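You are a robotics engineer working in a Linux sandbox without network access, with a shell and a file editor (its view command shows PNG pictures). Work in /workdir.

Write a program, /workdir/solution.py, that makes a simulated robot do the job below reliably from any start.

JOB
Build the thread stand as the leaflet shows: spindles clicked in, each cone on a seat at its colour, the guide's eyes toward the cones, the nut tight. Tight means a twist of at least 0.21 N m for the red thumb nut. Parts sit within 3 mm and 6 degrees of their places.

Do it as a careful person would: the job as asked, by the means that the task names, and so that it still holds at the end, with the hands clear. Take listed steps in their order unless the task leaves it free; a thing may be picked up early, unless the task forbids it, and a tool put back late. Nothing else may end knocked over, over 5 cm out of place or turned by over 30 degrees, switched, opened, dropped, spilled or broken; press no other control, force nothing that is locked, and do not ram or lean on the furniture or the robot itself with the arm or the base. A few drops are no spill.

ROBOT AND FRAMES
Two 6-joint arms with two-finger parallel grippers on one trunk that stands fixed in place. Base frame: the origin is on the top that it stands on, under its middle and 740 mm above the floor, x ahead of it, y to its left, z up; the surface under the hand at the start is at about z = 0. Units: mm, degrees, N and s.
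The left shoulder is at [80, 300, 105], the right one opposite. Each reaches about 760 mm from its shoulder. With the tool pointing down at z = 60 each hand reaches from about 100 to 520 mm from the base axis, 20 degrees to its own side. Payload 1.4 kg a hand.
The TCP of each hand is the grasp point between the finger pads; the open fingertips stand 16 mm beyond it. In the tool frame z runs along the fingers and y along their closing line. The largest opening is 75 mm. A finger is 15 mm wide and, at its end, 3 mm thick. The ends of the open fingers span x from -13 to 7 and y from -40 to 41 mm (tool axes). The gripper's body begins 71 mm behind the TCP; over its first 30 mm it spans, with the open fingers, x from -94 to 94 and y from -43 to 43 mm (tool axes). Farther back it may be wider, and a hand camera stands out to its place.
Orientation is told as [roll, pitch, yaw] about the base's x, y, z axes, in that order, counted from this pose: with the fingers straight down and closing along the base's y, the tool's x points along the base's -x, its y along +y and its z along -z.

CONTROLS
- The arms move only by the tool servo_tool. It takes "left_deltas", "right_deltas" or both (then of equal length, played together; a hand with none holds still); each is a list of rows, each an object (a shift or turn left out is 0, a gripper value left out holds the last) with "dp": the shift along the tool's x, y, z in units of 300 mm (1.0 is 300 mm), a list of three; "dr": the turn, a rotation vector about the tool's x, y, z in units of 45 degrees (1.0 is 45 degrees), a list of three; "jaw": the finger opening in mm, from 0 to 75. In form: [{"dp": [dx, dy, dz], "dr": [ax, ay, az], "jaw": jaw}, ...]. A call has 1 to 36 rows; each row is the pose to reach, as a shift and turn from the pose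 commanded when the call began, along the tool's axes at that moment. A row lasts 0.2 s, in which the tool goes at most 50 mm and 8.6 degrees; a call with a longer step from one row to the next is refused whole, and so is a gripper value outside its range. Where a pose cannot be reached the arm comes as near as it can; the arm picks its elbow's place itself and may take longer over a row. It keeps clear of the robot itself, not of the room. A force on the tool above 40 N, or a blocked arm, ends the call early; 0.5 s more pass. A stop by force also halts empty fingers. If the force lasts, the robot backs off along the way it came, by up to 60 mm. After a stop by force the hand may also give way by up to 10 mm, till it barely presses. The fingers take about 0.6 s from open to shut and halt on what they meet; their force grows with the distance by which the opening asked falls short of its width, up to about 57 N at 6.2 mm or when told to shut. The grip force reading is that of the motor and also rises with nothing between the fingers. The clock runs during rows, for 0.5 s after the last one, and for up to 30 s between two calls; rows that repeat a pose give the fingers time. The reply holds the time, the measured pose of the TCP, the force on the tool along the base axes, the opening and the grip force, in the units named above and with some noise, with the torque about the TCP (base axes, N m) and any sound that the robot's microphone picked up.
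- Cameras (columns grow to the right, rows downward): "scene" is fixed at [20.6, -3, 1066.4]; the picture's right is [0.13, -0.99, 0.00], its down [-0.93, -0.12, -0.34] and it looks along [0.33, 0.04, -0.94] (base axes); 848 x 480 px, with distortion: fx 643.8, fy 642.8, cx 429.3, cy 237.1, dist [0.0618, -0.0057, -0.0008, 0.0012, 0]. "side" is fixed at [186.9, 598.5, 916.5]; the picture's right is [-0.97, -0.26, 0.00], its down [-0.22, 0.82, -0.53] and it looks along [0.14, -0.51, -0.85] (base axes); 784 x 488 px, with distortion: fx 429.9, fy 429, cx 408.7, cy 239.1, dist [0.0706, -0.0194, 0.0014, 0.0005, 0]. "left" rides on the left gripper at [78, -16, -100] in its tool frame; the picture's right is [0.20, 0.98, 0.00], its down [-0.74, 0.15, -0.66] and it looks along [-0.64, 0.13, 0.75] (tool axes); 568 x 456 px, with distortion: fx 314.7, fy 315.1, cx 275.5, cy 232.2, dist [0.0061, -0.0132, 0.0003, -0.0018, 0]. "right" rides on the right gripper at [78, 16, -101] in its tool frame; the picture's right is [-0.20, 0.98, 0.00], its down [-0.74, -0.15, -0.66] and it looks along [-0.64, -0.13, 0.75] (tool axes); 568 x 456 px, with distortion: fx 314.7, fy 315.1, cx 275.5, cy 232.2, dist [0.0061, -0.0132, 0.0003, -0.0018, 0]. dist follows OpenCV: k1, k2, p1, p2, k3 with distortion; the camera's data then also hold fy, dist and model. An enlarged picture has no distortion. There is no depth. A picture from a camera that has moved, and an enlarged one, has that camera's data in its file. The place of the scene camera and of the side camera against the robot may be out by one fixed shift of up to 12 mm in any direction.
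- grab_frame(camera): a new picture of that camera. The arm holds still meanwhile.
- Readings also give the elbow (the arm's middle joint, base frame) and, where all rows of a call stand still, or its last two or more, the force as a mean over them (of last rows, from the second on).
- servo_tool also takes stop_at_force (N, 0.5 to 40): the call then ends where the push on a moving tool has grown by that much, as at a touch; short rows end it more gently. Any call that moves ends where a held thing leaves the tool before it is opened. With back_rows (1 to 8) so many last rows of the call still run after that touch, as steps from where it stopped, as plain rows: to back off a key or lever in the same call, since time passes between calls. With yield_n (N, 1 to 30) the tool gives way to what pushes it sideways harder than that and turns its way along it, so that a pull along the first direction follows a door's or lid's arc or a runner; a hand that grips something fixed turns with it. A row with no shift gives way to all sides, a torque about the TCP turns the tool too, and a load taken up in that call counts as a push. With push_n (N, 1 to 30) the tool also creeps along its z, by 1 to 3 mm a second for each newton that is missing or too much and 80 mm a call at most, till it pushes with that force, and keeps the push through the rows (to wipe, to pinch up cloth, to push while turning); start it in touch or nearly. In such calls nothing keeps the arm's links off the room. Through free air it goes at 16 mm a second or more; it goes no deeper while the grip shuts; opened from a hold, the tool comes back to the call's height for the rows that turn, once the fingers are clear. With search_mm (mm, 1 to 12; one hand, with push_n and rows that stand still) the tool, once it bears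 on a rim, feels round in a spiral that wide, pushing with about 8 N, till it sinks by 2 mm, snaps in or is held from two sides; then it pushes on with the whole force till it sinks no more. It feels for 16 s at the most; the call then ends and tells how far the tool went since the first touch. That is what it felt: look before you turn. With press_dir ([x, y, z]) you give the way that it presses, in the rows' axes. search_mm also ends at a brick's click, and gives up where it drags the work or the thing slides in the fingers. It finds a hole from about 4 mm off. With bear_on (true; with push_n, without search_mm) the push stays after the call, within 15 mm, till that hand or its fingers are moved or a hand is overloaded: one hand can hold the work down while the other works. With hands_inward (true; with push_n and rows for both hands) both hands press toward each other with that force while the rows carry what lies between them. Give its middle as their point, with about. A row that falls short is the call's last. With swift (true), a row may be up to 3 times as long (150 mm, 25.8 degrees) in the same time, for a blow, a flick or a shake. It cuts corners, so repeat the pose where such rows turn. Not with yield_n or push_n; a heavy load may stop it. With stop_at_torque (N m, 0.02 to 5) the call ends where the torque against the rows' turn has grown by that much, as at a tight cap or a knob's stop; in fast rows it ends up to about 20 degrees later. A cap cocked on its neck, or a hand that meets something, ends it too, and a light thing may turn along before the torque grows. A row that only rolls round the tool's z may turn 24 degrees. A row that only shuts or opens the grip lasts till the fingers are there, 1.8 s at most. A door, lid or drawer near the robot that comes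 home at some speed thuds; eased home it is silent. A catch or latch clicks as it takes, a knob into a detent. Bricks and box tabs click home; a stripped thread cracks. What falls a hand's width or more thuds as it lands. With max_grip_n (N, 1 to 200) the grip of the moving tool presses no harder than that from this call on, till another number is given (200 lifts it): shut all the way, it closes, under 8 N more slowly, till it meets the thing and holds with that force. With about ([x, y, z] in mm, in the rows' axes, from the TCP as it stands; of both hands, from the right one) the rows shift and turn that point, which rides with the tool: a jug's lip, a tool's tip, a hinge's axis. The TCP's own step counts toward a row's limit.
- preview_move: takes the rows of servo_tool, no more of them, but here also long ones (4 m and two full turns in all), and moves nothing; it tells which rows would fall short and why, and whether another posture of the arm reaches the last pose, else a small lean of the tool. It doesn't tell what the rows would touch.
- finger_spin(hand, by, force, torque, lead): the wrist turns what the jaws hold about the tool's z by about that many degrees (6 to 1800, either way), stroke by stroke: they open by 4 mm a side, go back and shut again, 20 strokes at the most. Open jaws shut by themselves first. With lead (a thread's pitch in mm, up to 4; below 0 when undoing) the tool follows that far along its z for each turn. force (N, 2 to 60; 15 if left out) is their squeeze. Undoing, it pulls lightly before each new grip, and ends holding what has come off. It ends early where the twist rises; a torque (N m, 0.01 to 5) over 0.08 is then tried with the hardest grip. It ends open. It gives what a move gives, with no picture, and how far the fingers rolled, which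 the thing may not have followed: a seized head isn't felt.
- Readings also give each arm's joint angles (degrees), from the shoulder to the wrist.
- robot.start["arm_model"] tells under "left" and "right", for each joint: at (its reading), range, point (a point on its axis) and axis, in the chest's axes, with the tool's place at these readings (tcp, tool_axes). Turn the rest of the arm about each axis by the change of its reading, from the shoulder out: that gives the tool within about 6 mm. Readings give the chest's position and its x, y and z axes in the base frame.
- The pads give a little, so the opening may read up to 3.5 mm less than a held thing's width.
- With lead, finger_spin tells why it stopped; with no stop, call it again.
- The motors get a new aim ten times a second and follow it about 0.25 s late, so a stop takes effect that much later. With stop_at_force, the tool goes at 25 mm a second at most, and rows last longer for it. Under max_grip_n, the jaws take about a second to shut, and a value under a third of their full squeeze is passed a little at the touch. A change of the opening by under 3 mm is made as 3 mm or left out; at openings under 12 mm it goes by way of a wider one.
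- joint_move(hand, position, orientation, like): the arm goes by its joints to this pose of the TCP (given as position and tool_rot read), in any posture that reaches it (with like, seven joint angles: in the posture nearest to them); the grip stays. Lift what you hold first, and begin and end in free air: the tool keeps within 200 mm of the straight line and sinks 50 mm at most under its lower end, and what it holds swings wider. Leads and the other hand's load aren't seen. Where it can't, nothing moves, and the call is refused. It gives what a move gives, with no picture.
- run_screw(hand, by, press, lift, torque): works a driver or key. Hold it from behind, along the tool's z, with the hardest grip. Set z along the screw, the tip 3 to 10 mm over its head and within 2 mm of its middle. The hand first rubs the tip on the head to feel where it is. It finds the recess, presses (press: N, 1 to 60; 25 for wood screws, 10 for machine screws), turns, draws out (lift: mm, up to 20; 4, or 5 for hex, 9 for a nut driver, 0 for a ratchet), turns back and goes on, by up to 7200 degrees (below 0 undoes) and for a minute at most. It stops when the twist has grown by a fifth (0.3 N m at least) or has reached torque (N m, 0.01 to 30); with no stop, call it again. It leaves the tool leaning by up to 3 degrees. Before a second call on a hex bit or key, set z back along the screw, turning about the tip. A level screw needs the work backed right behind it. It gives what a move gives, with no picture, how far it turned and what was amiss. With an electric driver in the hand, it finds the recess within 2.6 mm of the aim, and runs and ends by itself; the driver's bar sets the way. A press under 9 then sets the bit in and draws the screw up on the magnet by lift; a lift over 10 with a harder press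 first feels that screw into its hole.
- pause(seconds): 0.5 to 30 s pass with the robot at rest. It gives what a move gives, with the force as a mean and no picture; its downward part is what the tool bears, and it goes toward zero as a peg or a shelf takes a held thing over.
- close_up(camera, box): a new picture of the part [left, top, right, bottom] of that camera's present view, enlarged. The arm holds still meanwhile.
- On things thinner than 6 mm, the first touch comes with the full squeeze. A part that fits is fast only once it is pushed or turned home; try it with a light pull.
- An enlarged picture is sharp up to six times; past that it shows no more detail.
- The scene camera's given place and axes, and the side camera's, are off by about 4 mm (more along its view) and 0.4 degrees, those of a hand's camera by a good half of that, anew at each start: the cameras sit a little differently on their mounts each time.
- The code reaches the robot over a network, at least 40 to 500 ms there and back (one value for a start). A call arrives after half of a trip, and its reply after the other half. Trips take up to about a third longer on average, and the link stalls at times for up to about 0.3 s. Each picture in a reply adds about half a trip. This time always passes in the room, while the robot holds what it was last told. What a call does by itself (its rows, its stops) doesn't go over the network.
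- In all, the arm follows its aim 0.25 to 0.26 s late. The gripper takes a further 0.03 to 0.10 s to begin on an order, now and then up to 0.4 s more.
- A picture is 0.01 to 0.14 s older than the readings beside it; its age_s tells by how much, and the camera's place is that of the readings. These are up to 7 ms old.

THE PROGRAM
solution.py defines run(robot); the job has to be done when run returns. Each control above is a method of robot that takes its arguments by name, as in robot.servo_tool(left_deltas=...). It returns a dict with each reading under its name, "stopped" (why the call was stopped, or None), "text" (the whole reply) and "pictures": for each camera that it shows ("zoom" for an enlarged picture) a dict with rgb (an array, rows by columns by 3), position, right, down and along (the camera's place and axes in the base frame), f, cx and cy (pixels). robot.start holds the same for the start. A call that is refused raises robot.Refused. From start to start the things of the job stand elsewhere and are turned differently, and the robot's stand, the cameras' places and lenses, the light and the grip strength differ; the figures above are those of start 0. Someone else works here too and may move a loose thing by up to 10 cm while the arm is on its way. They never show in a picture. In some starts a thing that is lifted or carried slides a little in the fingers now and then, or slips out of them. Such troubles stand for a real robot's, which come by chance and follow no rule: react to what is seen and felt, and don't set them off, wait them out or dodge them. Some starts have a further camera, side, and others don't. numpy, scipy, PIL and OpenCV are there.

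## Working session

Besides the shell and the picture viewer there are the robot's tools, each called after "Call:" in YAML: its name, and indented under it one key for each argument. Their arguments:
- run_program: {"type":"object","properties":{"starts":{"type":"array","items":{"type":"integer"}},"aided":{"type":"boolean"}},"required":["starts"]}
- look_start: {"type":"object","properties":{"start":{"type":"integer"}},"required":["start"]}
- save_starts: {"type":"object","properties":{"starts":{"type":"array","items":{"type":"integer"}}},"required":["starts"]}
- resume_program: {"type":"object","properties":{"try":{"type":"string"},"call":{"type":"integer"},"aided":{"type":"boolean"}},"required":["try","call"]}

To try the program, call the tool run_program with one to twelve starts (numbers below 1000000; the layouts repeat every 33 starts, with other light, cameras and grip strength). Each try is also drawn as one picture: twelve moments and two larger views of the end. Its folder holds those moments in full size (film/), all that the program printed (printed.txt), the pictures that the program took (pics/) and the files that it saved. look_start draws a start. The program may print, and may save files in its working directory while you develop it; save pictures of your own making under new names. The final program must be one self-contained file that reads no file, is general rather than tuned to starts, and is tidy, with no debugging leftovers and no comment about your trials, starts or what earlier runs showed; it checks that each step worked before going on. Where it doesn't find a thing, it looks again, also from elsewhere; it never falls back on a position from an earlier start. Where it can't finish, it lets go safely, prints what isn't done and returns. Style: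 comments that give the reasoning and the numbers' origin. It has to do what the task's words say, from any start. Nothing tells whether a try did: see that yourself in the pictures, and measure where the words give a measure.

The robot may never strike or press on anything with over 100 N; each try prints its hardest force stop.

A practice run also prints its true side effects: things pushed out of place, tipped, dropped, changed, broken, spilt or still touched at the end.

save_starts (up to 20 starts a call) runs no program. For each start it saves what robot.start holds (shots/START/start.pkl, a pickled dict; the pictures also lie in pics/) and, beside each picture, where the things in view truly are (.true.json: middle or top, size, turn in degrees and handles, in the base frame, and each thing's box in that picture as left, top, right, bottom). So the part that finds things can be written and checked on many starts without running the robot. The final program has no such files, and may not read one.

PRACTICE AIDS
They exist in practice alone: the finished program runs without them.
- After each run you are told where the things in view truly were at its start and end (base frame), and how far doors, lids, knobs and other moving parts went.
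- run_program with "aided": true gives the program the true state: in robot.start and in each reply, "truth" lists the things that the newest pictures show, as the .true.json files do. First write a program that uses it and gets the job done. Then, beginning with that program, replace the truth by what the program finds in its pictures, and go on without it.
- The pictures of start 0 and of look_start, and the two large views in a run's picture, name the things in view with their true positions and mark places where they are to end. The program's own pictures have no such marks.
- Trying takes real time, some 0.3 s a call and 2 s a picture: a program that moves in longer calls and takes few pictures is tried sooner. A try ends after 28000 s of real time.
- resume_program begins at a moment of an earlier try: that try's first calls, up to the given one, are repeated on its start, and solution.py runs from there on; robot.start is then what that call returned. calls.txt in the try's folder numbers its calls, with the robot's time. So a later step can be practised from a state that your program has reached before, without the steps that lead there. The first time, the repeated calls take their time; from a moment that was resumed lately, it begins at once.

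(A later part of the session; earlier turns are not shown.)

```bash
cd /workdir; cat src/60_calibrate.py src/65_planning.py
```

```text
# ----------------------------------------------------------------------------------------------
# Calibration. Each arm looks at the stand's base from several postures. The base's edges tell
# where the camera truly was, and the arm's model is fitted to that.
# ----------------------------------------------------------------------------------------------
def rise_from_start(cell):
    """Straight up, tipping outward as the wrist needs it, and then to the parking places."""
    for arm in cell.arms:
        arm.take_up_command()
        arm.glide(shift(*arm.tcp()[:2, 3], 290) @ tool_turn(arm.q[0], 35 * DEG), 35)
        cell.park(arm)


def sight_base(cell, arm, base, doubt):
    """One picture's measure of the base, which may appear up to doubt mm off its place."""
    view = cell.view(arm)
    seen = base.at(base.T)
    if doubt > 4:
        sweep([view], seen, turn(2, np.arange(-6, 6.1, 1.5) * DEG * doubt / 50), doubt, doubt / 10)
    for reach in (max(doubt / 6, 4), 3):
        seen.cov = spread(seen.T, (4, 4, 3), (10, 10, 15))
        fit([view], [seen], reach, cell.things[1:])
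    note("base sighting", arm.name, [view], [seen], twist_between(base.T, seen.T))
    if seen.support < 0.6 or seen.seen < 120:
        return None
    # The model itself is good to about 0.08 degrees and 0.35 mm.
    cov = seen.posterior + spread(seen.T, [0.08] * 3, [0.35] * 3)
    return arm.q, arm.way, inv(view.camera.T) @ seen.T, np.linalg.cholesky(inv(cov)).T


def fit_model(sightings, base, guess):
    """Fits the errors of the arms, and the base's place on the table. Returns the misfits."""
    arms = [arm for arm in sightings if sightings[arm]]
    data = {arm: [np.array(column) for column in zip(*sightings[arm])] for arm in arms}

    def unpack(x):
        T = nudged(guess, np.array([0, 0, DEG * x[2], 10 * x[0], 10 * x[1], 0]))
        return T, ERRORS[:, 0] + ERRORS[:, 1] * x[3:].reshape(len(arms), -1)

    def misfit(x):
        T, errors = unpack(x)
        parts = []
        for arm, e in zip(arms, errors):
            q, way, seen, weight = data[arm]
            twists = twist_between(T, arm.frames(q, way, e)[-1] @ arm.lens_mount(e) @ seen)
            parts.append(np.einsum("nij,nj->ni", weight, twists).ravel())
        return np.concatenate([*parts, x])

    start = np.concatenate([np.zeros(3), *((arm.errors - ERRORS[:, 0]) / ERRORS[:, 1] for arm in arms)])
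    result = least_squares(misfit, start, loss="soft_l1", f_scale=3, max_nfev=25)
    base.T, errors = unpack(result.x)
    for arm, e in zip(arms, errors):
        arm.errors = e
    return np.linalg.norm(result.fun[:-len(start)].reshape(-1, 6), axis=1)


def calibrate(cell, base, sightings, guess, count, distance, elevation):
    """Takes count more sightings with each arm, from postures unlike those so far."""
    marks = BASE.creases[::8, :3]
    for arm in cell.arms:
        postures = cell.outlooks(arm, base.middle(), distance, elevation, count=40000)[:800]
        visited, wanted = [entry[0] for entry in sightings[arm]], len(sightings[arm]) + count
        for _ in range(2 * count):
            novelty = np.min([np.linalg.norm(postures - q, axis=1) for q in visited or [arm.q]], 0)
            if len(sightings[arm]) == wanted or not cell.go_and_look(
                    arm, postures, apply(base.T, marks), cell.things[1:], -3 * novelty * bool(visited), 0.7):
                break
            visited.append(arm.q)
            sighting = sight_base(cell, arm, base, (50, 40, 30, 20, 12)[min(len(sightings[arm]), 4)])
            if sighting:
                sightings[arm].append(sighting)
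                note("model", arm.name, arm.q / DEG, fit_model(sightings, base, guess)[-1])
        if len(sightings[arm]) < wanted - 2:
            raise Trouble(f"the {arm.name} camera does not show the base clearly")
        cell.park(arm)


# ----------------------------------------------------------------------------------------------
# Planning. A grip is the tool's pose in the part's frame, and a stance is an arm with a grip at
# one place. Costs weigh strain, closeness and risk: about 2 is easy.
# ----------------------------------------------------------------------------------------------
Kind = collections.namedtuple("Kind", "grips turns force")
Move = collections.namedtuple("Move", "arm grip meeting")
Plan = collections.namedtuple("Plan", "cost moves")
NO_PLAN = Plan(np.inf, [])
GAPE = 17  # the fingers open this much wider than the part
AWKWARD = 9  # above this cost it is worth changing the grip on the way


class Grip:
    """A grip's cost, pose and width. roll is how the part will move as the fingers shut, and
    fallen tells a grip that is meant for a part that has fallen over."""

    def __init__(self, cost, pose, width, roll=KEYED[0], fallen=False):
        self.cost, self.pose, self.width, self.roll, self.fallen = cost, pose, width, roll, fallen

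    def turned(self, spin):
        return Grip(self.cost, spin @ self.pose, self.width, self.roll)


def upright_grip(height, tilt, pad=0.0):
    """The part's axis passes between the pads at this height, pad mm beyond the TCP."""
    return shift(0, 0, height) @ tool_turn(0, tilt * DEG) @ shift(0, 0, -pad)


def tip_grip(tilt, height=0.0):
    """For low parts: the fingertips' lowest corner stays at least 2 mm above the underside."""
    return upright_grip(max(height, 2 + 6 * np.cos(tilt * DEG) + 6.5 * abs(np.sin(tilt * DEG))), tilt, 9)


def resting(shape, tilt):
    """The shape's pose on the table when it is tipped by so many degrees about its y axis."""
    T = turn(1, tilt * DEG)
    return shift(-UP * apply(T, shape.corners)[:, 2].min()) @ T


# How each part can come to rest on the table, as tilts that follow from its outline.
RESTS = {BASE: (0,), SEAT: (0, 122), NUT: (0, 180, 90), CONE: (0, 94.2), SPINDLE: (92.8,), MAST: (90,), BAR: (0,)}


def fallen_grips(shape, heights, width):
    """Grips from above, at heights along the axis of a part that has fallen over."""
    rests = [resting(shape, tilt) for tilt in RESTS[shape] if tilt]
    return [Grip(1 + abs(t - 10) / 25, inv(rest) @ shift(x, 0, 0) @ flip @ tip_grip(t, z), width, fallen=True)
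            for rest in rests for x, _, z in apply(rest, np.outer(heights, UP))
            for t in (10, 30, -15, -32) for flip in END_FOR_END]


def bar_grips(places, sides, width, depth, leans=(0,)):
    """At places between the eyes, from the sides at these angles. At the end of its reach a hand
    may lean across the bar; shutting then rolls the bar up onto an edge."""
    grips = []
    for t, x, side, flip, lean in itertools.product((10, 25, -15, 35, 41), places, sides, END_FOR_END, leans):
        frame = shift(x, 0, 5.8) @ turn(0, side * DEG)
        roll = shift(UP * (width + GAPE) / 2 * abs(np.sin(lean * DEG))) @ turn(0, lean * DEG)
        grips.append(Grip(abs(t - 10) / 30 + abs(x) / 60 + abs(lean) / 5,
                          frame @ flip @ shift(0, 0, -depth / 2) @ tip_grip(t), width, frame @ roll @ inv(frame)))
    return grips


# The wrist cannot point the tool straight down above z = 180, so tall work needs a tilt. At 10
# degrees the wrist lies over the TCP, which suits a hard push; at 45 the camera would meet the bar.
# A low grip on a spindle leaves its top to the other hand. The mast is taken as low as the
# gripper's body allows, so that the camera sees its foot. Cones and seats are hollow, so they get
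# a light grip.
KINDS = {
    SPINDLE: Kind([Grip(abs(t - 10) / 15, upright_grip(78, t), 10) for t in (10, 20, 0, 30, 40, 50, 60)]
                  + [Grip(5, upright_grip(38, t), 10) for t in (35, 50, 65)]
                  + fallen_grips(SPINDLE, (35, 65, 85), 10), ROUND, 60),
    SEAT: Kind([Grip(abs(t - 10) / 25, upright_grip(20, t, 6), 25) for t in (10, 20, 0, 30, 40, -15, -30, 55, -42)]
               + fallen_grips(SEAT, (2,), 54), ROUND, 25),
    CONE: Kind([Grip(abs(t - 25) / 30, upright_grip(72, t, 4), 40) for t in (25, 15, 35, 45, 0, 55, -15, -30)]
               + fallen_grips(CONE, (30,), 45) + fallen_grips(CONE, (66,), 41), ROUND, 18),
    MAST: Kind([Grip(abs(t - 20) / 20, upright_grip(max(MAST_TOP - 67 / np.cos(t * DEG), 100), t, 5), 14)
                for t in (20, 10, 30, 40, 0, 50, 60)] + fallen_grips(MAST, (55, 105), 14), SQUARE, 60),
    BAR: Kind(bar_grips((-20, 20), (0, 180), 20, 12, (0, -10, 10, -15, 15))
              + bar_grips((-108, -34, 34, 108), (90, -90), 12, 20), KEYED, 60),
    NUT: Kind([Grip(abs(t - 20) / 40, shift(0, 0, 2) @ tip_grip(t), 30) for t in (26, 32, 38, 43, 10, 0, -15, -30)]
              + fallen_grips(NUT, (10,), 30), ROUND, 40),
}


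def strain(q, least=3):
    """A straight wrist is the most exact, and postures near a limit leave no room to correct."""
    slack = joint_room(q).min(-1)
    return np.where(slack > least, ((q[..., 4] / 0.7) ** 2 + (q[..., 5] / 1.8) ** 2).mean(-1)
                    + np.maximum(10 - slack, 0) / 7, np.inf)


def stance(cell, arm, width, tools, rise, around, press=0):
    """Of several tool poses, the one that is best to come to, to press down from with so many N,
    and to rise from by so many mm: its cost and its index."""
    q = arm.joints_for(np.stack([tools @ shift(0, 0, -40), tools @ shift(0, 0, -20), tools,
                                 shift(UP * rise / 2) @ tools, shift(UP * rise) @ tools], 1))
    lowest = apply(tools, hand_shape(width + GAPE).corners)[..., 2].min(1)
    # A grip that has been made is a little off the planned one, so it gets some grace.
    grace = 2 * bool(arm.held)
    costs = np.where(lowest > 0.5 - grace, strain(q, 3 - grace), np.inf) + cell.random.uniform(0, cell.whim, len(tools))
    best = (np.inf, None)
    for k in np.argsort(costs):
        if costs[k] >= best[0]:
            break
        gaps = [*cell.room(arm, q[k, :3], width + GAPE, around), *cell.room(arm, q[k, 3:], width, around)]
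        if press:
            gaps += list(arm.own_room(arm.bear(tools[k], tools[k, :3, 3], -press * UP)[None], width))
        cost = costs[k] + (max(15 - min(gaps), 0) / 6) ** 2
        if min(gaps) > 2.5 - cell.whim and cost < best[0]:
            best = (cost, k)
    return best


def stances(cell, part, T, rise, around, choices=None, taking=False):
    """For each arm and grip that can have the part at T: the cost, and how the grip is turned
    about the part's axis. Choices are pairs of an arm and a grip."""
    kind, found = KINDS[part.shape], {}
    if choices is None:
        fallen = lean_of(T) > 45 * DEG and part.shape is not BAR
        choices = itertools.product(cell.arms, [grip for grip in kind.grips if grip.fallen == fallen])
    for arm, grip in choices:
        tools = T @ kind.turns @ (grip.roll @ grip.pose if taking else grip.pose)
        cost, k = stance(cell, arm, grip.width, tools, rise, around, 30 * (part.shape is SPINDLE and not taking))
        if cost < np.inf:
            found[arm, grip] = (cost + grip.cost / 2, kind.turns[k])
    return found


def present_grip(arm):
    """The grip as it truly is. It costs more with each attempt that has failed."""
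    return Grip(4 * arm.cell.whim, inv(arm.in_hand), round(arm.hold) + 1)


def outset(cell, part, around):
    """The stances from which the part's way can begin."""
    for arm in cell.arms:
        if arm.held is part:
            return {(arm, present_grip(arm)): (0, KEYED[0])}
    return stances(cell, part, part.T, 30, around, taking=True)


@functools.lru_cache(None)
def hand_gaps(shape, giver, give, take):
    """For each turn of the second grip about the part's axis, the gap between the two hands as
    one comes and the other goes."""
    def hand(arm, grip, tools):
        return [Thing("hand", hand_shape(grip.width + GAPE * gaping), tools) for gaping in (0, 1)] + [
            Thing("camera", CAMERA_CASE, tools @ arm.mount)]

    taker, turns = giver.cell.other(giver), KINDS[shape].turns
    return np.min([clearance(hand(taker, take, turns @ take.pose @ shift(0, 0, -coming)),
                             hand(giver, give, give.pose @ shift(0, 0, -going)))
                   for coming, going in ((0, 0), (30, 0), (0, 30))], 0)


def in_both_hands(cell, part, arms, grips, apart):
    """Poses in the air at which both arms reach the part, the easiest first, each with its cost,
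    the second grip's turn and the arms' postures as they draw back. Such poses are rare, so the
    best tenth of a random lot is scattered anew, twice."""
    count, low, high = 3000, (200, -220, 200), (500, 220, 420)
    spins = cell.random.choice(np.flatnonzero(apart > 4), count)
    poses = np.tile(np.eye(4), (count, 1, 1))
    poses[:, :3, :3] = Rotation.from_quat(cell.random.normal(size=(count, 4))).as_matrix()
    poses[:, :3, 3] = cell.random.uniform(low, high, (count, 3))
    for scatter in (0.3, 0.2, 0):
        tools = [poses @ grips[0].pose, poses @ KINDS[part.shape].turns[spins] @ grips[1].pose]
        ways = np.array([arm.joints_for(np.stack([T @ shift(0, 0, -back) for back in (0, 40, 80)], 1))
                         for arm, T in zip(arms, tools)])
        costs = strain(ways, -90 if scatter else 3).sum(0) + np.maximum(20 - apart[spins], 0) / 4
        for T in tools:
            # The part's weight tends to swing it round between the pads.
            levers = apply(poses, [(part.shape.low + part.shape.high) / 2])[:, 0] - T[:, :3, 3]
            costs += (np.einsum("ni,ni->n", np.cross(levers, UP), T[:, :3, 1]) / 60) ** 2
        if scatter:
            keep = np.argsort(costs)[:count // 10].repeat(10)
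            poses, spins = poses[keep], spins[keep]
            poses[:, :3, :3] = Rotation.from_rotvec(cell.random.normal(0, scatter, (count, 3))).as_matrix() @ poses[:, :3, :3]
            poses[:, :3, 3] = np.clip(cell.random.normal(poses[:, :3, 3], 160 * scatter), low, high)
    return [(costs[k], poses[k], spins[k], ways[:, k]) for k in np.argsort(costs)[:np.isfinite(costs).sum()]]


@functools.lru_cache(None)
def meeting(part, giver, give, take):
    """Where in the air an arm can pass the part to the other: the cost, the part's pose, and the
    turn of the second grip about the part's axis."""
    cell = giver.cell
    arms, grips, around = (giver, cell.other(giver)), (give, take), cell.standing(part)
    apart = hand_gaps(part.shape, giver, give, take)
    for cost, T, spin, ways in in_both_hands(cell, part, arms, grips, apart)[:120:3]:
        bodies = [arm.body(way[0], grip.width + GAPE) for arm, way, grip in zip(arms, ways, grips)]
        gaps = [*clearance([part.at(T[None])], around + cell.fixtures + bodies[0][3:] + bodies[1][3:]) - 15]
        needed = min(apart[spin] - 2, 15)
        for arm, way, grip, body in zip(arms, ways, grips, bodies[::-1]):
            # Neither arm may cut off the other's way to its parking place.
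            home = way[2] + np.outer(np.linspace(0, 1, 14) ** 2, arm.parked() - way[2])
            for postures, things in ((way, around), (home, [part.at(T)])):
                if min(gaps) > needed:
                    gaps += list(cell.room(arm, postures, grip.width + GAPE, things + body))
        if min(gaps) > needed:
            return cost, T, KINDS[part.shape].turns[spin]
    return np.inf, None, None


def chains(cell, part, starts, ends):
    """Lists of arms and grips, with their least costs, that lead from a stance at a start to one
    at an end. If no one grip does that well, the part changes hands once or twice."""
    def cheapest(options):
        ranked = sorted(options, key=lambda option: options[option][0])
        return [option for arm in cell.arms for option in [each for each in ranked if each[0] is arm][:24]]

    found = [(starts[option][0] + ends[option][0], [option]) for option in starts if option in ends]
    if all(cost > AWKWARD for cost, _ in found):
        for first, last in itertools.product(cheapest(starts), cheapest(ends)):
            cost = starts[first][0] + ends[last][0] + 3
            if first[0] is last[0]:
                found += [(cost + 3 + grip.cost, [first, (cell.other(first[0]), grip), last])
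                          for grip in KINDS[part.shape].grips if grip.cost < 1.3]
            else:
                found.append((cost, [first, last]))
    return sorted(found, key=lambda entry: entry[0])


def best_plan(cell, part, starts, ends, longest=3):
    """The cheapest plan with so many grips at the most."""
    best, searches = NO_PLAN, 0
    for cost, chain in chains(cell, part, starts, ends):
        if cost >= best.cost or searches > 200:
            break
        passes = [(giver, give, take) for (giver, give), (_, take) in zip(chain, chain[1:])]
        if len(chain) > longest or not all(hand_gaps(part.shape, *each).max() > 4 for each in passes):
            continue
        spin = starts[chain[0]][1]
        moves = [Move(chain[0][0], chain[0][1].turned(spin), None)]
        for giver, give, take in passes:
            more, T, further = meeting(part, giver, give, take)
            cost, searches = cost + more / 2, searches + 1
            if cost >= best.cost:
                break
            moves.append(Move(cell.other(giver), take.turned(spin @ further), T @ inv(spin)))
            spin = spin @ further
        else:
            best = Plan(cost, moves)
    return best


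def plan(cell, part, goal, rise, around=None, longest=3):
    """The best way to take the part to a goal pose that is entered from rise mm above."""
    around = cell.standing(part) if around is None else around
    starts = outset(cell, part, around)
    best = best_plan(cell, part, starts, stances(cell, part, goal, rise, around, starts), 1)
    if best.cost > AWKWARD and longest > 1:
        ends = stances(cell, part, goal, rise, around) | stances(cell, part, goal, rise, around, starts)
        best = best_plan(cell, part, starts, ends, longest)
    return best


def free_spots(cell, part, around):
    """Poses on the table with room round them, those within easy reach first."""
    spots = np.array([(x, y, 0.0) for x in range(150, 520, 30) for y in range(-540, 541, 30)])
    around = [*around, *cell.fixtures[1:], *(link for arm in cell.arms for link in arm.body()[-2:])]
    gaps = np.min([thing.shape.gap(apply(inv(thing.T), spots + 10 * UP)) for thing in around], 0)
    reaches = np.array([np.linalg.norm(spots - arm.foot[:3, 3], axis=1) for arm in cell.arms])
    costs = (np.abs(reaches - 330).min(0) + np.abs(reaches - 330).mean(0)) / 100 - np.minimum(gaps, 120) / 40
    chosen = []
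    for spot in spots[np.argsort(costs)]:
        if all(np.linalg.norm(spot - other) > 55 for other in chosen):
            poses = shift(spot) @ (yaws(45) if part.shape is BAR else KEYED)
            poses = poses[clearance([part.at(poses)], around) > 25]
            chosen += [spot] * bool(len(poses))
            yield from poses


def plan_relay(cell, part, goal, rise, later=None):
    """A way to a spot on the table from which one grip takes the part on to its goal, once things
    stand as they will later. Returns the cost of both, the plan for the first and the spot."""
    around = cell.standing(part)
    later = around if later is None else later
    starts, ends = outset(cell, part, around), stances(cell, part, goal, rise, later)
    best = (np.inf, NO_PLAN, None)
    if starts and ends and 0 in RESTS[part.shape]:
        for tried, T in enumerate(itertools.islice(free_spots(cell, part, around + later), 120)):
            onward = best_plan(cell, part, stances(cell, part, T, 30, later, ends, True), ends, 1).cost
            if onward < best[0]:
                there = stances(cell, part, T, 30, around) | stances(cell, part, T, 30, around, starts)
                first = best_plan(cell, part, starts, there, 2)
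                if first.cost + onward < best[0]:
                    best = (first.cost + onward, first, T)
            if tried >= 8 and best[0] < np.inf:
                break
    return best


def best_spin(cell, arm, goal, rise):
    """A round or square part may arrive spun about its own axis, as suits the arm best. The grip
    is a little off the planned one, so it gets 3 mm of grace."""
    part = arm.held
    for _, spin in stances(cell, part, shift(3 * UP) @ goal, rise - 3, cell.standing(), [(arm, present_grip(arm))]).values():
        return spin
    raise Trouble(f"the {arm.name} hand cannot bring the {part.name} there")
```

```bash
cd /workdir; cat src/70_handling.py src/88_mending.py
```

```text
# ----------------------------------------------------------------------------------------------
# Handling. The hand comes and goes along its own axis, which keeps the part in its camera's view,
# and it lifts and lowers straight up and down.
# ----------------------------------------------------------------------------------------------
def free_length(arm, T, way, longest):
    """How far, up to longest mm, the tool can go from T along a direction."""
    lengths = np.arange(0, longest + 1, 5)
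    poses = np.array([shift(way * length) @ T for length in lengths])
    blocked = np.flatnonzero(joint_room(arm.joints_for(poses)) < 2)
    return lengths[max(blocked[0] - 1, 0)] if len(blocked) else lengths[-1]


def clear_of(part, T):
    """How far back along its axis the tool must be for even shut fingers to clear the part."""
    backs = np.arange(10, 130, 5)
    hands = Thing("hand", hand_shape(0), np.array([T @ shift(0, 0, -back) for back in backs]))
    return backs[np.argmax(clearance([hands], [part]) > 8)]


def loose_in_hand(part, tool):
    """Between flat pads a part can slide and swing, but hardly leave their plane."""
    lever = np.eye(6)
    lever[3:, :3] = np.cross(np.eye(3), part.T[:3, 3] - tool[:3, 3]).T
    return lever @ spread(tool, (0.7, 2, 1), (2, 0.8, 2)) @ lever.T


def landmark(cell, target, *without):
    """A target as a fit may move it, and the other things. The mast has play in its socket. The
    base lies flat, and the spindles that have clicked in are one with it."""
    if target.shape is MAST:
        return target.at(target.T, spread(target.T, (1, 1, 1.5), (2, 2, 1))), cell.standing(target, *without)
    fast = [thing for thing in cell.standing(*without) if thing.shape is SPINDLE and thing.site]
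    shape = Assembly([(BASE, KEYED[0]), *((SPINDLE, thing.site.pose) for thing in fast)])
    return (Thing(target.name, shape, target.T, spread(target.T, (0.3, 0.3, 0.5), (2.5, 2.5, 1.5))),
            cell.standing(target, *fast, *without))


def seek_in_hand(views, arm, part, reach, others):
    """The part may have slid between the pads, by up to so many mm and degrees."""
    step = min(200 / part.size(), 2)
    ticks = np.arange(-(reach // step), reach // step + 1) * step
    sweep(views, part, inv(arm.in_hand) @ turn(1, ticks * DEG) @ arm.in_hand, reach, 1 + (reach > 15), others,
          arm.tcp()[:3, [0, 2]].T)


def inspect(cell, arm, part, reach):
    """Measures a part that the hand is about to take, with that hand's camera."""
    view = cell.view(arm, part.middle(), min(0.8 * part.size(), 200) + 2 * reach + 20)
    seen, others, giver = part.at(part.T), cell.standing(part), cell.other(arm)
    if giver.held is part:
        seek_in_hand([view], giver, seen, reach, others)
        sweep([view], seen, KEYED, 4, 1, others, across_sight(view, part.middle()))
        seen.cov = loose_in_hand(seen, giver.tcp()) + spread(seen.T, [0.3] * 3, [2] * 3)
    else:
        home_in([view], seen, reach, others)
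        # Its height is free by 1.5 mm, to take up what the arm's model misses here.
        seen.cov = spread(np.eye(4), (0.4, 0.4, 3), (5, 5, 1.5))
    fit([view], [seen], 2.5, others, {seen: seen.T if giver.held is part else part.T})
    note("inspect", [view], [seen], twist_between(part.T, seen.T))
    # Where little of it shows, that little has to match well.
    if seen.support < (MATCH if seen.seen > 25 else 0.8) or seen.seen < 10:
        if giver.held is part and reach < 25:
            return inspect(cell, arm, part, 25)
        raise Lost(part, "is not where it was")
    part.T = seen.T
    if giver.held is part:
        giver.in_hand = inv(giver.tcp()) @ part.T


def take_hold(cell, arm, part, grip):
    """Comes up to the part, looking as it comes, and shuts the fingers on it."""
    G = grip.roll @ grip.pose
    T = part.T @ G
    near = clear_of(part, T)
    far = free_length(arm, T, -T[:3, 2], near + 40)
    cell.travel(arm, arm.joints_for(T @ shift(0, 0, -far)), grip.width + GAPE)
    inspect(cell, arm, part, 12)
    if far > near + 10:
        arm.glide(part.T @ G @ shift(0, 0, -near))
        inspect(cell, arm, part, 4)
    T = part.T @ G
    arm.glide(T, 12)
    arm.settle(T, 1.0)
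    note("at grip", twist_between(T, arm.tcp()))
    arm.jaws(0, 6, max_grip_n=KINDS[part.shape].force)
    note("shut", arm.gape(), arm.reading("gripper_force"), twist_between(T, arm.tcp()))
    # The pads give, so the opening may read 3.5 mm under the part's width.
    if not grip.width - 5 < arm.gape() < grip.width + 3:
        arm.jaws(grip.width + GAPE)
        arm.glide(T @ shift(0, 0, -far))
        raise Lost(part, "was missed by the fingers")
    # Shutting squares the part between the pads, so only a miss within their plane remains.
    miss = twist_between(np.eye(4), inv(arm.tcp()) @ T) * (0, 1, 0, 1, 0, 1)
    arm.held, arm.in_hand, arm.hold = part, nudged(np.eye(4), miss) @ inv(grip.pose), arm.gape()


def lift(cell, arm, least):
    """Straight up by so many mm, or more till the held part is free of what it stood in."""
    heights = np.arange(least, 130, 5)
    poses = np.array([shift(UP * height) @ arm.held.T for height in heights])
    height = heights[np.argmax(clearance([arm.held.at(poses)], cell.standing()) > 8)]
    arm.glide(shift(UP * free_length(arm, arm.tcp(), UP, height)) @ arm.tcp(), 12)
    note("lifted", arm.gape(), arm.reading("contact_force"))


def draw_back(arm, part, least=0):
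    T = arm.tcp()
    arm.glide(T @ shift(0, 0, -free_length(arm, T, -T[:3, 2], max(clear_of(part, T) + 15, least))), 15)


def let_go(arm, back=0):
    """Takes the strain out of the arm, so that it does not spring, then opens and draws back."""
    part = arm.held
    arm.ramp([arm.q])
    arm.jaws(arm.gape() + GAPE)
    arm.held = None
    draw_back(arm, part, back)


def hand_over(cell, part, move):
    """The other arm brings the part to the meeting, and this move's arm takes it there."""
    giver = cell.other(move.arm)
    cell.travel(giver, giver.joints_for(move.meeting @ inv(giver.in_hand)))
    take_hold(cell, move.arm, part, move.grip)
    let_go(giver, 80)
    cell.park(giver)


def take_up(cell, part, moves):
    """Follows a plan till the part is in its last grip. Returns the arm that has it."""
    cell.park(cell.other(moves[0].arm))
    if moves[0].arm.held is not part:
        take_hold(cell, moves[0].arm, part, moves[0].grip)
        part.haunts = [part.T]
        lift(cell, moves[0].arm, 50)
    for move in moves[1:]:
        hand_over(cell, part, move)
    return moves[-1].arm


def watch(cell, arm, goal, depth):
    """Brings the other arm's camera to see the held part enter its goal, from the side of this
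    arm's camera. It leaves this arm room to go down and to draw back."""
    watcher, point, down = cell.other(arm), goal[:3, 3] + UP * depth, goal @ inv(arm.in_hand)
    ahead = arm.joints_for(np.array([down @ shift(0, 0, -back) for back in (0, 35, 70)]))
    sight = (arm.tcp() @ arm.lens_mount())[:3, 3] - point
    postures = cell.outlooks(watcher, point, (200, 520), (12, 50))
    across = (watcher.frames(postures)[-1] @ watcher.lens_mount())[:, :3, 3] - point
    alike = np.abs(unit(across[:, :2]) @ unit(sight[:2]))
    costs = 4 * alike ** 2 + np.linalg.norm(across, axis=1) / 100
    points = point + np.array(list(itertools.product((-12, 12), (-12, 12), (2, 25))))
    blockers = [*cell.standing(), *arm.body()]
    with cell.avoiding([part for q in ahead[joint_room(ahead) > 0] for part in arm.body(q, 60)[:6]]):
        return [watcher] if cell.go_and_look(watcher, postures, points, blockers, costs, 1.0) else []


def sight_work(cell, eyes, target, point, width, search):
    """Measures the held part and its target in the same pictures. Their distance from each other
    is then exact, whatever the arms' models miss. Returns the target as the first eye has it."""
    arm, (seen, others) = eyes[0], landmark(cell, target)
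    part, tool = arm.held.at(arm.held.T), arm.tcp()
    views = [cell.view(eye, point, width) for eye in eyes]
    seek_in_hand(views, arm, part, search, [seen, *others])
    part.cov = loose_in_hand(part, tool)
    for view in views[1:]:
        # The two arms' models differ by a mm or two, so the second camera is set by what both see.
        view.camera.cov = spread(view.camera.T, [0.15] * 3, [1.5] * 3)
    priors = {t: t.T for t in (part, seen, *(view.camera for view in views))}
    align(views, [part, seen], point, 5, others)
    fit(views, [part, seen], 1.8, others, priors)
    note("work", views, [part, seen], twist_between(tool @ arm.in_hand, part.T), twist_between(target.T, seen.T))
    if min(part.support, seen.support) < 0.6 and search < 25:
        return sight_work(cell, eyes, target, point, 260, 25)
    if seen.support < MATCH:
        raise Lost(cell.things[0], "is not where it was")
    if part.support < MATCH:
        raise Trouble(f"the {part.name} does not show clearly in the fingers")
    arm.held.T, arm.in_hand = part.T, inv(tool) @ part.T
    return seen


# ----------------------------------------------------------------------------------------------
# Mending: finding again what has been moved or dropped.
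# ----------------------------------------------------------------------------------------------
SHOWS = {BASE: "white", SEAT: "grey", NUT: "red", SPINDLE: "thin", MAST: "thin", BAR: "black"}
PLAIN_TOP = Shape([box((-170, 170), (-46, 50), (PLATE_TOP - 1, PLATE_TOP))])


def tint_of(thing):
    return SHOWS.get(thing.shape, thing.name.split()[0])


def tumbles(thing):
    """Poses in which a dropped thing may come to rest, on the table or on the base: upright, or
    leaning on something no higher than a cone. The steps move its ends by about 10 mm."""
    step, round_part = min(1200 / thing.size(), 30), thing.shape not in (BAR, MAST)
    tilts = (*RESTS[thing.shape][1:], *np.arange(step, 90 if thing.shape is BAR else 181, step))
    rests = [T for T in (resting(thing.shape, tilt) for tilt in tilts) if apply(T, thing.shape.corners)[:, 2].max() < 110]
    poses = np.vstack([KEYED if round_part else yaws(step), *(yaws(step) @ T for T in rests)])
    return np.vstack([poses, shift(PLATE_TOP * UP) @ poses])


def find_nearby(views, thing, known):
    """A thing may be where it was after all, or have dropped straight down and stayed upright."""
    trials = [(T, (4,)) for T in (thing.T, *thing.haunts)]
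    trials += [(level(*thing.T[:2, 3], z, yaw_of(thing.T)), (24, 6)) for z in (0, PLATE_TOP + 1)]
    best, merit = None, 0.58
    for T, reaches in trials:
        match = thing.at(T)
        edges = confirm(views, match, known, reaches)
        note("likely", [match], float(edges))
        if edges > merit and match.support > 0.55 and match.seen > 40:
            best, merit = match, edges + 0.05
    return best


def look_alikes(thing):
    """Colour tells neither which end of a rod is which, nor on which face a square one lies."""
    upended = [shift(0, 0, thing.shape.high[2] * k) @ turn(1, k * np.pi) for k in (0, 1)]
    return {BAR: bar_rolls(0, 90, -90), SPINDLE: upended, NUT: upended,
            MAST: [T @ roll for T in upended for roll in yaws(45, 90)]}.get(thing.shape, KEYED)


def find_anywhere(cell, views, area, thing, known):
    """The best match for a thing in an area, in any way that it can lie."""
    if thing.shape is BASE:
        return Survey(views, cell.tables, *area).find(thing.name, BASE, "white", yaws(3, 180), known, END_FOR_END)
    # What looks alike is left out. For bright steel, that is all but the base's plain top.
    tint = tint_of(thing)
    for view in views:
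        if tint == "thin":
            view.ignore([known[0], *(arm.body()[-1] for arm in cell.arms)])
            view.ignore([Thing("top", PLAIN_TOP, known[0].T)], 0)
        view.ignore([other for other in known[1:] if tint in ("thin", tint_of(other))])
    match = Survey(views, cell.tables, *area).find(thing.name, thing.shape, tint, tumbles(thing), known,
                                                   look_alikes(thing), True)
    return match and examine(cell, match, known)


def examine(cell, match, known):
    """Enlarged pictures from two sides tell whether a match is true, and which way round it lies."""
    middle, views, points = match.middle(), [], apply(match.T, match.shape.corners[::5])
    arm = min(cell.arms, key=lambda arm: np.linalg.norm(middle - arm.foot[:3, 3]) + 300 * bool(arm.held))
    postures = cell.outlooks(arm, middle, (200, 450), (35, 80))
    sides = unit((arm.frames(postures)[-1] @ arm.lens_mount())[:, :3, 3] - middle)
    for _ in range(2):
        costs = sum(8 * sides @ unit(view.camera.T[:3, 3] - middle) for view in views)
        if cell.go_and_look(arm, postures, points, known, costs):
            views.append(cell.view(arm, middle, match.size() + 30))
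    if not views:
        return match
    ways = [match.at(match.T @ variant) for variant in look_alikes(match)]
    for way in ways:
        confirm(views, way, known, (6, 3), True)
    best = max(ways, key=lambda way: way.support)
    note("examined", ways)
    note("best", views, [best])
    return best if best.support > MATCH else None


def refind(cell, thing):
    """Looks for a thing round its last place, then all over the table."""
    riders = [other for other in cell.things if other.site] if thing.shape is BASE else []
    known = cell.standing(thing, *riders)
    here, span = thing.middle()[:2], 130 + thing.size() / 2
    cell.things.remove(thing) if thing.shape is not BASE else None
    cell.unknown = [Thing("somewhere", Shape([box((-span, span), (-span, span), (0, 105))]), shift(*here, 0))]
    try:
        for area in ((here - span, here + span), TABLE):
            views = look_over(cell, *area, 4 if area is not TABLE else 3)
            found = views and (find_nearby(views, thing, known) or find_anywhere(cell, views, area, thing, known))
            if found:
                break
        else:
            raise Trouble(f"the {thing.name} is nowhere to be seen")
    finally:
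        cell.unknown = []
        cell.things.append(thing) if thing.shape is not BASE else None
    note("REFOUND", views[:4], [found], twist_between(thing.T, found.T)[3:])
    if np.linalg.norm((found.T - thing.T)[:3, 3]) > 6:
        thing.site = None
    if not thing.site:
        thing.T = found.T
    for rider in sorted(riders, key=lambda rider: rider.site.target is not thing):
        rider.T = rider.site.target.T @ rider.site.pose


def back_off(cell, arm):
    """Gets a hand out of whatever it touches: a loaded one upward, an empty one along its axis."""
    if arm.held:
        if clearance([arm.held.at(arm.held.T[None])], cell.standing() + cell.fixtures)[0] < 20:
            lift(cell, arm, 20)
    elif cell.room(arm, arm.q[None])[0] < 15:
        arm.jaws(min(arm.gape() + GAPE, 75))
        T = arm.tcp()
        arm.glide(T @ shift(0, 0, -free_length(arm, T, -T[:3, 2], 50)), 10)


def mend(cell):
    for arm in cell.arms:
        back_off(cell, arm)
    for thing in cell.things[:]:
        if thing.lost and thing in cell.standing():
            for arm in cell.arms:
                if not arm.held:
                    arm.jaws(75)
            refind(cell, thing)
        thing.lost = False


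def persist(cell, step, *arguments):
    """Does a step and mends what goes wrong. Each new attempt is planned a little differently."""
    for attempt in range(9):
        cell.whim = min(attempt / 2, 2.5)
        try:
            if attempt:
                mend(cell)
            return step(cell, *arguments)
        # A fit to a picture that shows next to nothing may fail in its arithmetic.
        except (Trouble, ValueError) as trouble:
            print(f"Trouble: {trouble}.")
            note("TROUBLE", trouble, traceback.format_exc()[-600:])
            last = trouble
    raise Trouble(last)


def stand_down(cell):
    """Puts down what the hands hold, and takes them out of the way."""
    for arm in cell.arms:
        with contextlib.suppress(Trouble):
            back_off(cell, arm)
        for T in itertools.islice(free_spots(cell, arm.held, cell.standing()), 40) if arm.held else ():
            for tilt in RESTS[arm.held.shape] if arm.held else ():
                with contextlib.suppress(Trouble):
                    if arm.held:
                        set_down(cell, arm, T @ resting(arm.held.shape, tilt))
    for arm in cell.arms + cell.arms:
        with contextlib.suppress(Trouble):
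            cell.park(arm)
```

```bash
cd /workdir; cat src/80_fitting.py src/90_job.py
```

```text
# ----------------------------------------------------------------------------------------------
# Fitting. A site is a part's final pose in its target's frame, and how deep it goes in.
# ----------------------------------------------------------------------------------------------
Site = collections.namedtuple("Site", "target pose depth")


def tool_for(arm, goal, height):
    """The tool's pose that has the held part so high over its goal."""
    return shift(UP * height) @ goal @ inv(arm.in_hand)


def offset(arm, goal):
    return arm.held.T[:3, 3] - goal[:3, 3]


def push(arm, goal, force, height=None):
    """Presses on the held part's foot with a force (N) while it stands upright over its goal."""
    height = offset(arm, goal)[2] if height is None else height
    arm.ramp([arm.bear(tool_for(arm, goal, height), goal[:3, 3] + UP * height, force)])


def line_up(cell, eyes, site, rim, widths, within):
    """Brings the part to hang 4 mm over a rim, looking once for each width of picture. Returns its
    goal as the carrying arm has it."""
    arm = eyes[0]
    for look, width in enumerate(widths):
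        mouth = apply(site.target.T @ site.pose, UP * rim)
        seen = sight_work(cell, eyes, site.target, (mouth + arm.held.middle()) / 2 if look == 0 else mouth + 12 * UP,
                          width, 10 if look == 0 else 3)
        goal = seen.T @ site.pose
        T = tool_for(arm, goal, rim + 4)
        if look == 0:
            arm.glide(T, 10)
        arm.settle(T, within, arm.in_hand[:3, 3])
        note("lined up", twist_between(T @ arm.in_hand, arm.held.T))
    return goal


def enter(arm, goal, rim, deep, wiggle, pushes):
    """Lowers the part some mm past a rim, and tells whether it went in. If it lands on the rim, it
    is pushed lightly, turning some degrees to and fro, and more and more toward the middle."""
    arm.glide(tool_for(arm, goal, rim - deep), 3)
    for step in range(pushes + 1):
        off = offset(arm, goal)
        note("enter", off - UP * rim, arm.reading("contact_force"))
        # The wrist is so soft that a part skids far once it slides.
        if off[2] < rim - deep / 2 or step == pushes or np.linalg.norm(off[:2]) > 9:
            return off[2] < rim - deep / 2
        push(arm, goal @ turn(2, wiggle * DEG * (-1) ** step),
             -(2.5 + 0.5 * step) * (UP + 0.1 * step * unit(off * (1, 1, 0))), off[2] - 1)


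def thread_in(cell, eyes, site, rim, deep, wiggle=0.0, widths=(150, 90), within=0.5):
    """Takes the part past a rim; where it misses, it is lifted and lined up anew. Returns its goal."""
    for pushes in (3, 3, 6, 8):
        goal = line_up(cell, eyes, site, rim, widths, within)
        if enter(eyes[0], goal, rim, deep, wiggle, pushes):
            return goal
        eyes[0].glide(shift(11 * UP) @ eyes[0].tcp(), 6)
    raise Trouble(f"the {eyes[0].held.name} does not go in")


def lower(arm, goal):
    """Slides the part down to its goal, 20 mm at a time, and presses it there lightly."""
    while offset(arm, goal)[2] > 4:
        before = offset(arm, goal)[2]
        arm.glide(tool_for(arm, goal, max(before - 20, 0)), 7)
        note("lower", offset(arm, goal), arm.reading("contact_force"))
        if offset(arm, goal)[2] > before - 2:
            break
    push(arm, goal, -4 * UP)
    note("down", twist_between(goal, arm.held.T), arm.reading("contact_force"))


def click_home(arm, goal):
    """Pushes harder step by step till the click is heard; push fits take up to 25 N. A hand that
    has sunk 9 mm too deep is sliding down the spindle."""
    clicks = arm.cell.clicks
    with contextlib.suppress(Stopped):
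        for force in range(10, 38, 4):
            if arm.cell.clicks == clicks and offset(arm, goal)[2] > -9:
                push(arm, goal, -force * UP, 1)
                note("press", force, twist_between(goal, arm.held.T), arm.reading("contact_force"))
    push(arm, goal, -2 * UP, 0)


def measure(cell, arm, part, site):
    """By how many mm a part that has been let go sits too high, as this arm's camera sees it."""
    target, others = landmark(cell, site.target, part)
    goal = target.T @ site.pose
    view = cell.view(arm, apply(goal, UP * min(part.shape.high[2] / 2, 40)), 260 if site.target.shape is BASE else 110)
    seen = part.at(goal)
    align([view], [target], goal[:3, 3], 5, [*others, seen])
    fit([view], [target], 2, [*others, seen])
    goal = target.T @ site.pose
    seen.T = shift(UP * (site.depth / 2 - 1)) @ goal
    turns = turn(2, np.arange(-10, 11) * DEG) if part.shape is BAR else KEYED
    sweep([view], seen, turns, site.depth / 2 + 1, 0.5, [*others, target], [UP])
    # What it sits in or on lets it stray sideways by a mm or two only.
    seen.cov, upright = spread(seen.T, (1.5, 1.5, 3 if part.shape in (MAST, BAR) else 0.01), (1, 1, 3)), seen.T
    sweep([view], seen, KEYED, 3, 0.5, [*others, target])
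    fit([view], [seen], 2, [*others, target], {seen: upright})
    note("measure", [view], [seen, target], twist_between(goal, seen.T))
    if seen.support < MATCH:
        raise Lost(cell.things[0] if target.support < MATCH and target.seen else part, "is not in its place")
    return seen.T[2, 3] - goal[2, 3]


def rise_for(part, site):
    """How high over its site the part comes in."""
    return site.depth + (8 if part.shape is NUT else 15)


def install(cell, arm, site):
    """Puts the held part into its site, lets go of it and checks that it sits there."""
    part, clicks = arm.held, cell.clicks
    spun = site._replace(pose=site.pose @ best_spin(cell, arm, site.target.T @ site.pose, rise_for(part, site)))
    goal = site.target.T @ spun.pose
    part.haunts.append(goal)
    cell.travel(arm, arm.joints_for(tool_for(arm, goal, rise_for(part, site))))
    # Cones and seats have 3 mm to spare over a spindle's point. The rest need a second camera,
    # and so does a hand so tilted that its own camera misses the base.
    close = part.shape not in (SEAT, CONE)
    blind = lean_of(arm.tcp() @ TOOL_DOWN) > 42 * DEG
    eyes = [arm] + (watch(cell, arm, goal, site.depth) if close or blind else [])
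    if part.shape is NUT:
        # The nut slides 9 mm down the stud before the thread takes it.
        goal = thread_in(cell, eyes, spun, site.depth, 9, 10)
        for angle in (10, -10):
            push(arm, goal @ turn(2, angle * DEG), -4 * UP, 6)
    elif close:
        goal = thread_in(cell, eyes, spun, site.depth, 5, 1.5)
        if part.shape is BAR:
            # Past the stud comes the square tenon, and meanwhile the mast may have tipped in its play.
            arm.glide(tool_for(arm, goal, 19), 5)
            goal = thread_in(cell, eyes, spun, 12, 6, 2, (110, 90))
        (click_home if part.shape is SPINDLE else lower)(arm, goal)
    else:
        lower(arm, thread_in(cell, eyes, spun, site.depth, 10, 0, (260,), 1))
    let_go(arm)
    part.T = site.target.T @ site.pose
    if part.shape is not NUT:
        too_high = measure(cell, arm, part, site)
        part.T = shift(too_high * UP) @ part.T
        if too_high > 3:
            raise Trouble(f"the {part.name} sits {too_high:.0f} mm too high")
    if part.shape is SPINDLE and cell.clicks == clicks:
        raise Trouble("the spindle has not clicked in")
    part.site = site
    cell.park(cell.other(arm))


def set_down(cell, arm, goal):
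    """Stands the held part on the table."""
    part = arm.held
    goal = goal @ best_spin(cell, arm, goal, 25)
    cell.travel(arm, arm.joints_for(tool_for(arm, goal, 25)))
    lower(arm, goal)
    let_go(arm)
    part.T = level(*part.T[:2, 3], 0, yaw_of(part.T))


# ----------------------------------------------------------------------------------------------
# The job, in the leaflet's order.
# ----------------------------------------------------------------------------------------------
KIT = {BASE: 1, SPINDLE: 5, SEAT: 5, CONE: 5, MAST: 1, BAR: 1, NUT: 1, LEAFLET: 1}


def get_ready(cell):
    """Calibrates the arms and finds all things. Returns the colours of the five places."""
    cell.things, cell.unknown = [], [canopy(205, True)]
    for arm in cell.arms:
        cell.park(arm)
    base, rack = first_look(cell)
    guess, sightings = base.T, {arm: [] for arm in cell.arms}
    cell.things = [base]
    # Till the survey, the hands keep above the cones, and higher still while they may be 3 cm off.
    mast_room = Thing("rack", Shape([box((-170, 170), (-55, 55), (0, 205))]), rack.T)
    cell.unknown = [canopy(125, True), mast_room]
    calibrate(cell, base, sightings, guess, 4, (240, 450), (30, 88))
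    cell.unknown = [canopy(105, True), mast_room]
    calibrate(cell, base, sightings, guess, 5, (180, 330), (25, 88))
    views = []
    for _ in range(3):
        views += look_over(cell, *WORK_AREA, 2)
        things = find_all(cell, views)
        missing = collections.Counter(KIT) - collections.Counter(thing.shape for thing in things)
        note("found", len(views), things)
        if not missing:
            cell.things, cell.unknown = things, []
            colours = read_marks(cell, views)
            if colours:
                return colours
    raise Trouble("some parts are not to be seen")


def of_shape(cell, shape):
    return [thing for thing in cell.things if thing.shape is shape]


def leaflet_steps(cell, colours):
    """Each step is a list of places, each with the parts that may go there. The heights follow
    from the parts' sizes: holes and socket end 6.5 mm above the table, a seat rests on a
    spindle's collar, and the 12 mm bar on the mast's shoulder."""
    base, (mast,) = cell.things[0], of_shape(cell, MAST)
    spindle_top = 6.5 + SPINDLE.high[2]
    cones = {thing.name: thing for thing in of_shape(cell, CONE)}
    return {
        "spindles": [(Site(base, shift(*hole, 6.5), PIN), of_shape(cell, SPINDLE)) for hole in HOLES],
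        "seats": [(Site(base, shift(*hole, 21), spindle_top - 21), of_shape(cell, SEAT)) for hole in HOLES],
        "cones": [(Site(base, shift(*hole, 25), spindle_top - 25), [cones[f"{colour} cone"]])
                  for hole, colour in zip(HOLES, colours)],
        "mast": [(Site(base, shift(*SOCKET, 6.5), SOCKET_TOP - 6.5), [mast])],
        "bar": [(Site(mast, shift(0, 0, SHOULDER), MAST_TOP - SHOULDER), of_shape(cell, BAR))],
        "nut": [(Site(mast, shift(0, 0, SHOULDER + 12), MAST_TOP - SHOULDER - 12), of_shape(cell, NUT))],
    }


def stage_nut(cell, steps):
    """A nut that the finished stand would put out of reach is moved while it can be."""
    finished, poses = [], {cell.things[0]: cell.things[0].T}
    for site, parts in itertools.chain(*list(steps.values())[2:]):
        poses[parts[0]] = poses[site.target] @ site.pose
        finished.append(parts[0].at(poses[parts[0]]))
    *finished, goal = finished
    later = finished + [thing for thing in cell.things if thing.shape not in KINDS]
    (site, (nut,)), = steps["nut"]
    cost = plan(cell, nut, goal.T, rise_for(nut, site), later, 1).cost
    if cost > AWKWARD or nut not in cell.standing():
        better, first, spot = plan_relay(cell, nut, goal.T, rise_for(nut, site), later)
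        note("PLAN stage nut", cost, better, spot if spot is None else spot[:2, 3])
        if first.moves and (better < cost + 2 or nut not in cell.standing()):
            set_down(cell, take_up(cell, nut, first.moves), spot)
    if nut not in cell.standing():
        raise Trouble("there is no place to put the nut down")


def fetch(cell, part, site):
    """Gets a part into a grip that suits its site, if need be by way of the table or the other
    hand. Returns the arm that has it."""
    goal, rise = site.target.T @ site.pose, rise_for(part, site)
    meeting.cache_clear()
    best = plan(cell, part, goal, rise)
    if best.cost > AWKWARD:
        cost, first, spot = plan_relay(cell, part, goal, rise)
        note("PLAN relay", part.name, best.cost, cost, [move.arm.name for move in first.moves], spot if spot is None else spot[:2, 3])
        if cost + 2 < best.cost:
            set_down(cell, take_up(cell, part, first.moves), spot)
            best = plan(cell, part, goal, rise)
    if not best.moves:
        raise Trouble(f"no grip takes the {part.name} to its place")
    note("PLAN", part.name, best.cost, [(move.arm.name, move.grip.width, round(np.arccos(-move.grip.pose[2, 2]) / DEG)) for move in best.moves])
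    return take_up(cell, part, best.moves)


def next_choice(cell, places):
    """The part and the place to do next. The places farthest from the robot come first, so that
    the hand need not reach over finished work, and what is hard to take waits till it has room.
    But the spindle beside the mast stays hard to take, so it gets the first choice of holes."""
    mast, = of_shape(cell, MAST)
    options = sorted(((k, part) for k, (_, parts) in enumerate(places) for part in parts if not part.site),
                     key=lambda option: -np.linalg.norm((cell.things[0].T @ places[option[0]][0].pose)[:2, 3]))
    beside = [(k, part) for k, part in options if part.shape is SPINDLE and np.linalg.norm((part.T - mast.T)[:2, 3]) < 55]
    for choices in (beside, options) if options[1:] else ():
        best = (AWKWARD, None)
        for k, part in choices[:15]:
            site = places[k][0]
            cost = plan(cell, part, site.target.T @ site.pose, rise_for(part, site), longest=1).cost
            if cost < best[0]:
                best = (cost, (k, part))
            if cost < 3.5:
                break
        if best[1]:
            return best[1]
    return options[0]


def fit_part(cell, part, site):
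    if not part.site:
        install(cell, fetch(cell, part, site), site)
        checkpoint(cell, part.name)
    if part.shape is NUT:
        screw_down(cell, part, *of_shape(cell, BAR))


def build(cell, steps, undone):
    for name in undone[:]:
        if name not in ("bar", "nut"):
            persist(cell, stage_nut, steps)
        while places := [(site, parts) for site, parts in steps[name] if not any(part.site is site for part in parts)]:
            cell.whim = 0
            k, part = next_choice(cell, places)
            persist(cell, fit_part, part, places[k][0])
        undone.remove(name)


def run(robot):
    cell, undone = Cell(robot), ["spindles", "seats", "cones", "mast", "bar", "nut"]
    try:
        persist(cell, rise_from_start)
        build(cell, leaflet_steps(cell, persist(cell, get_ready)), undone)
        print("The thread stand is built.")
    except Trouble as trouble:
        print(f"Giving up, as {trouble}. Not done: {', '.join(undone)}.")
    finally:
        stand_down(cell)
```

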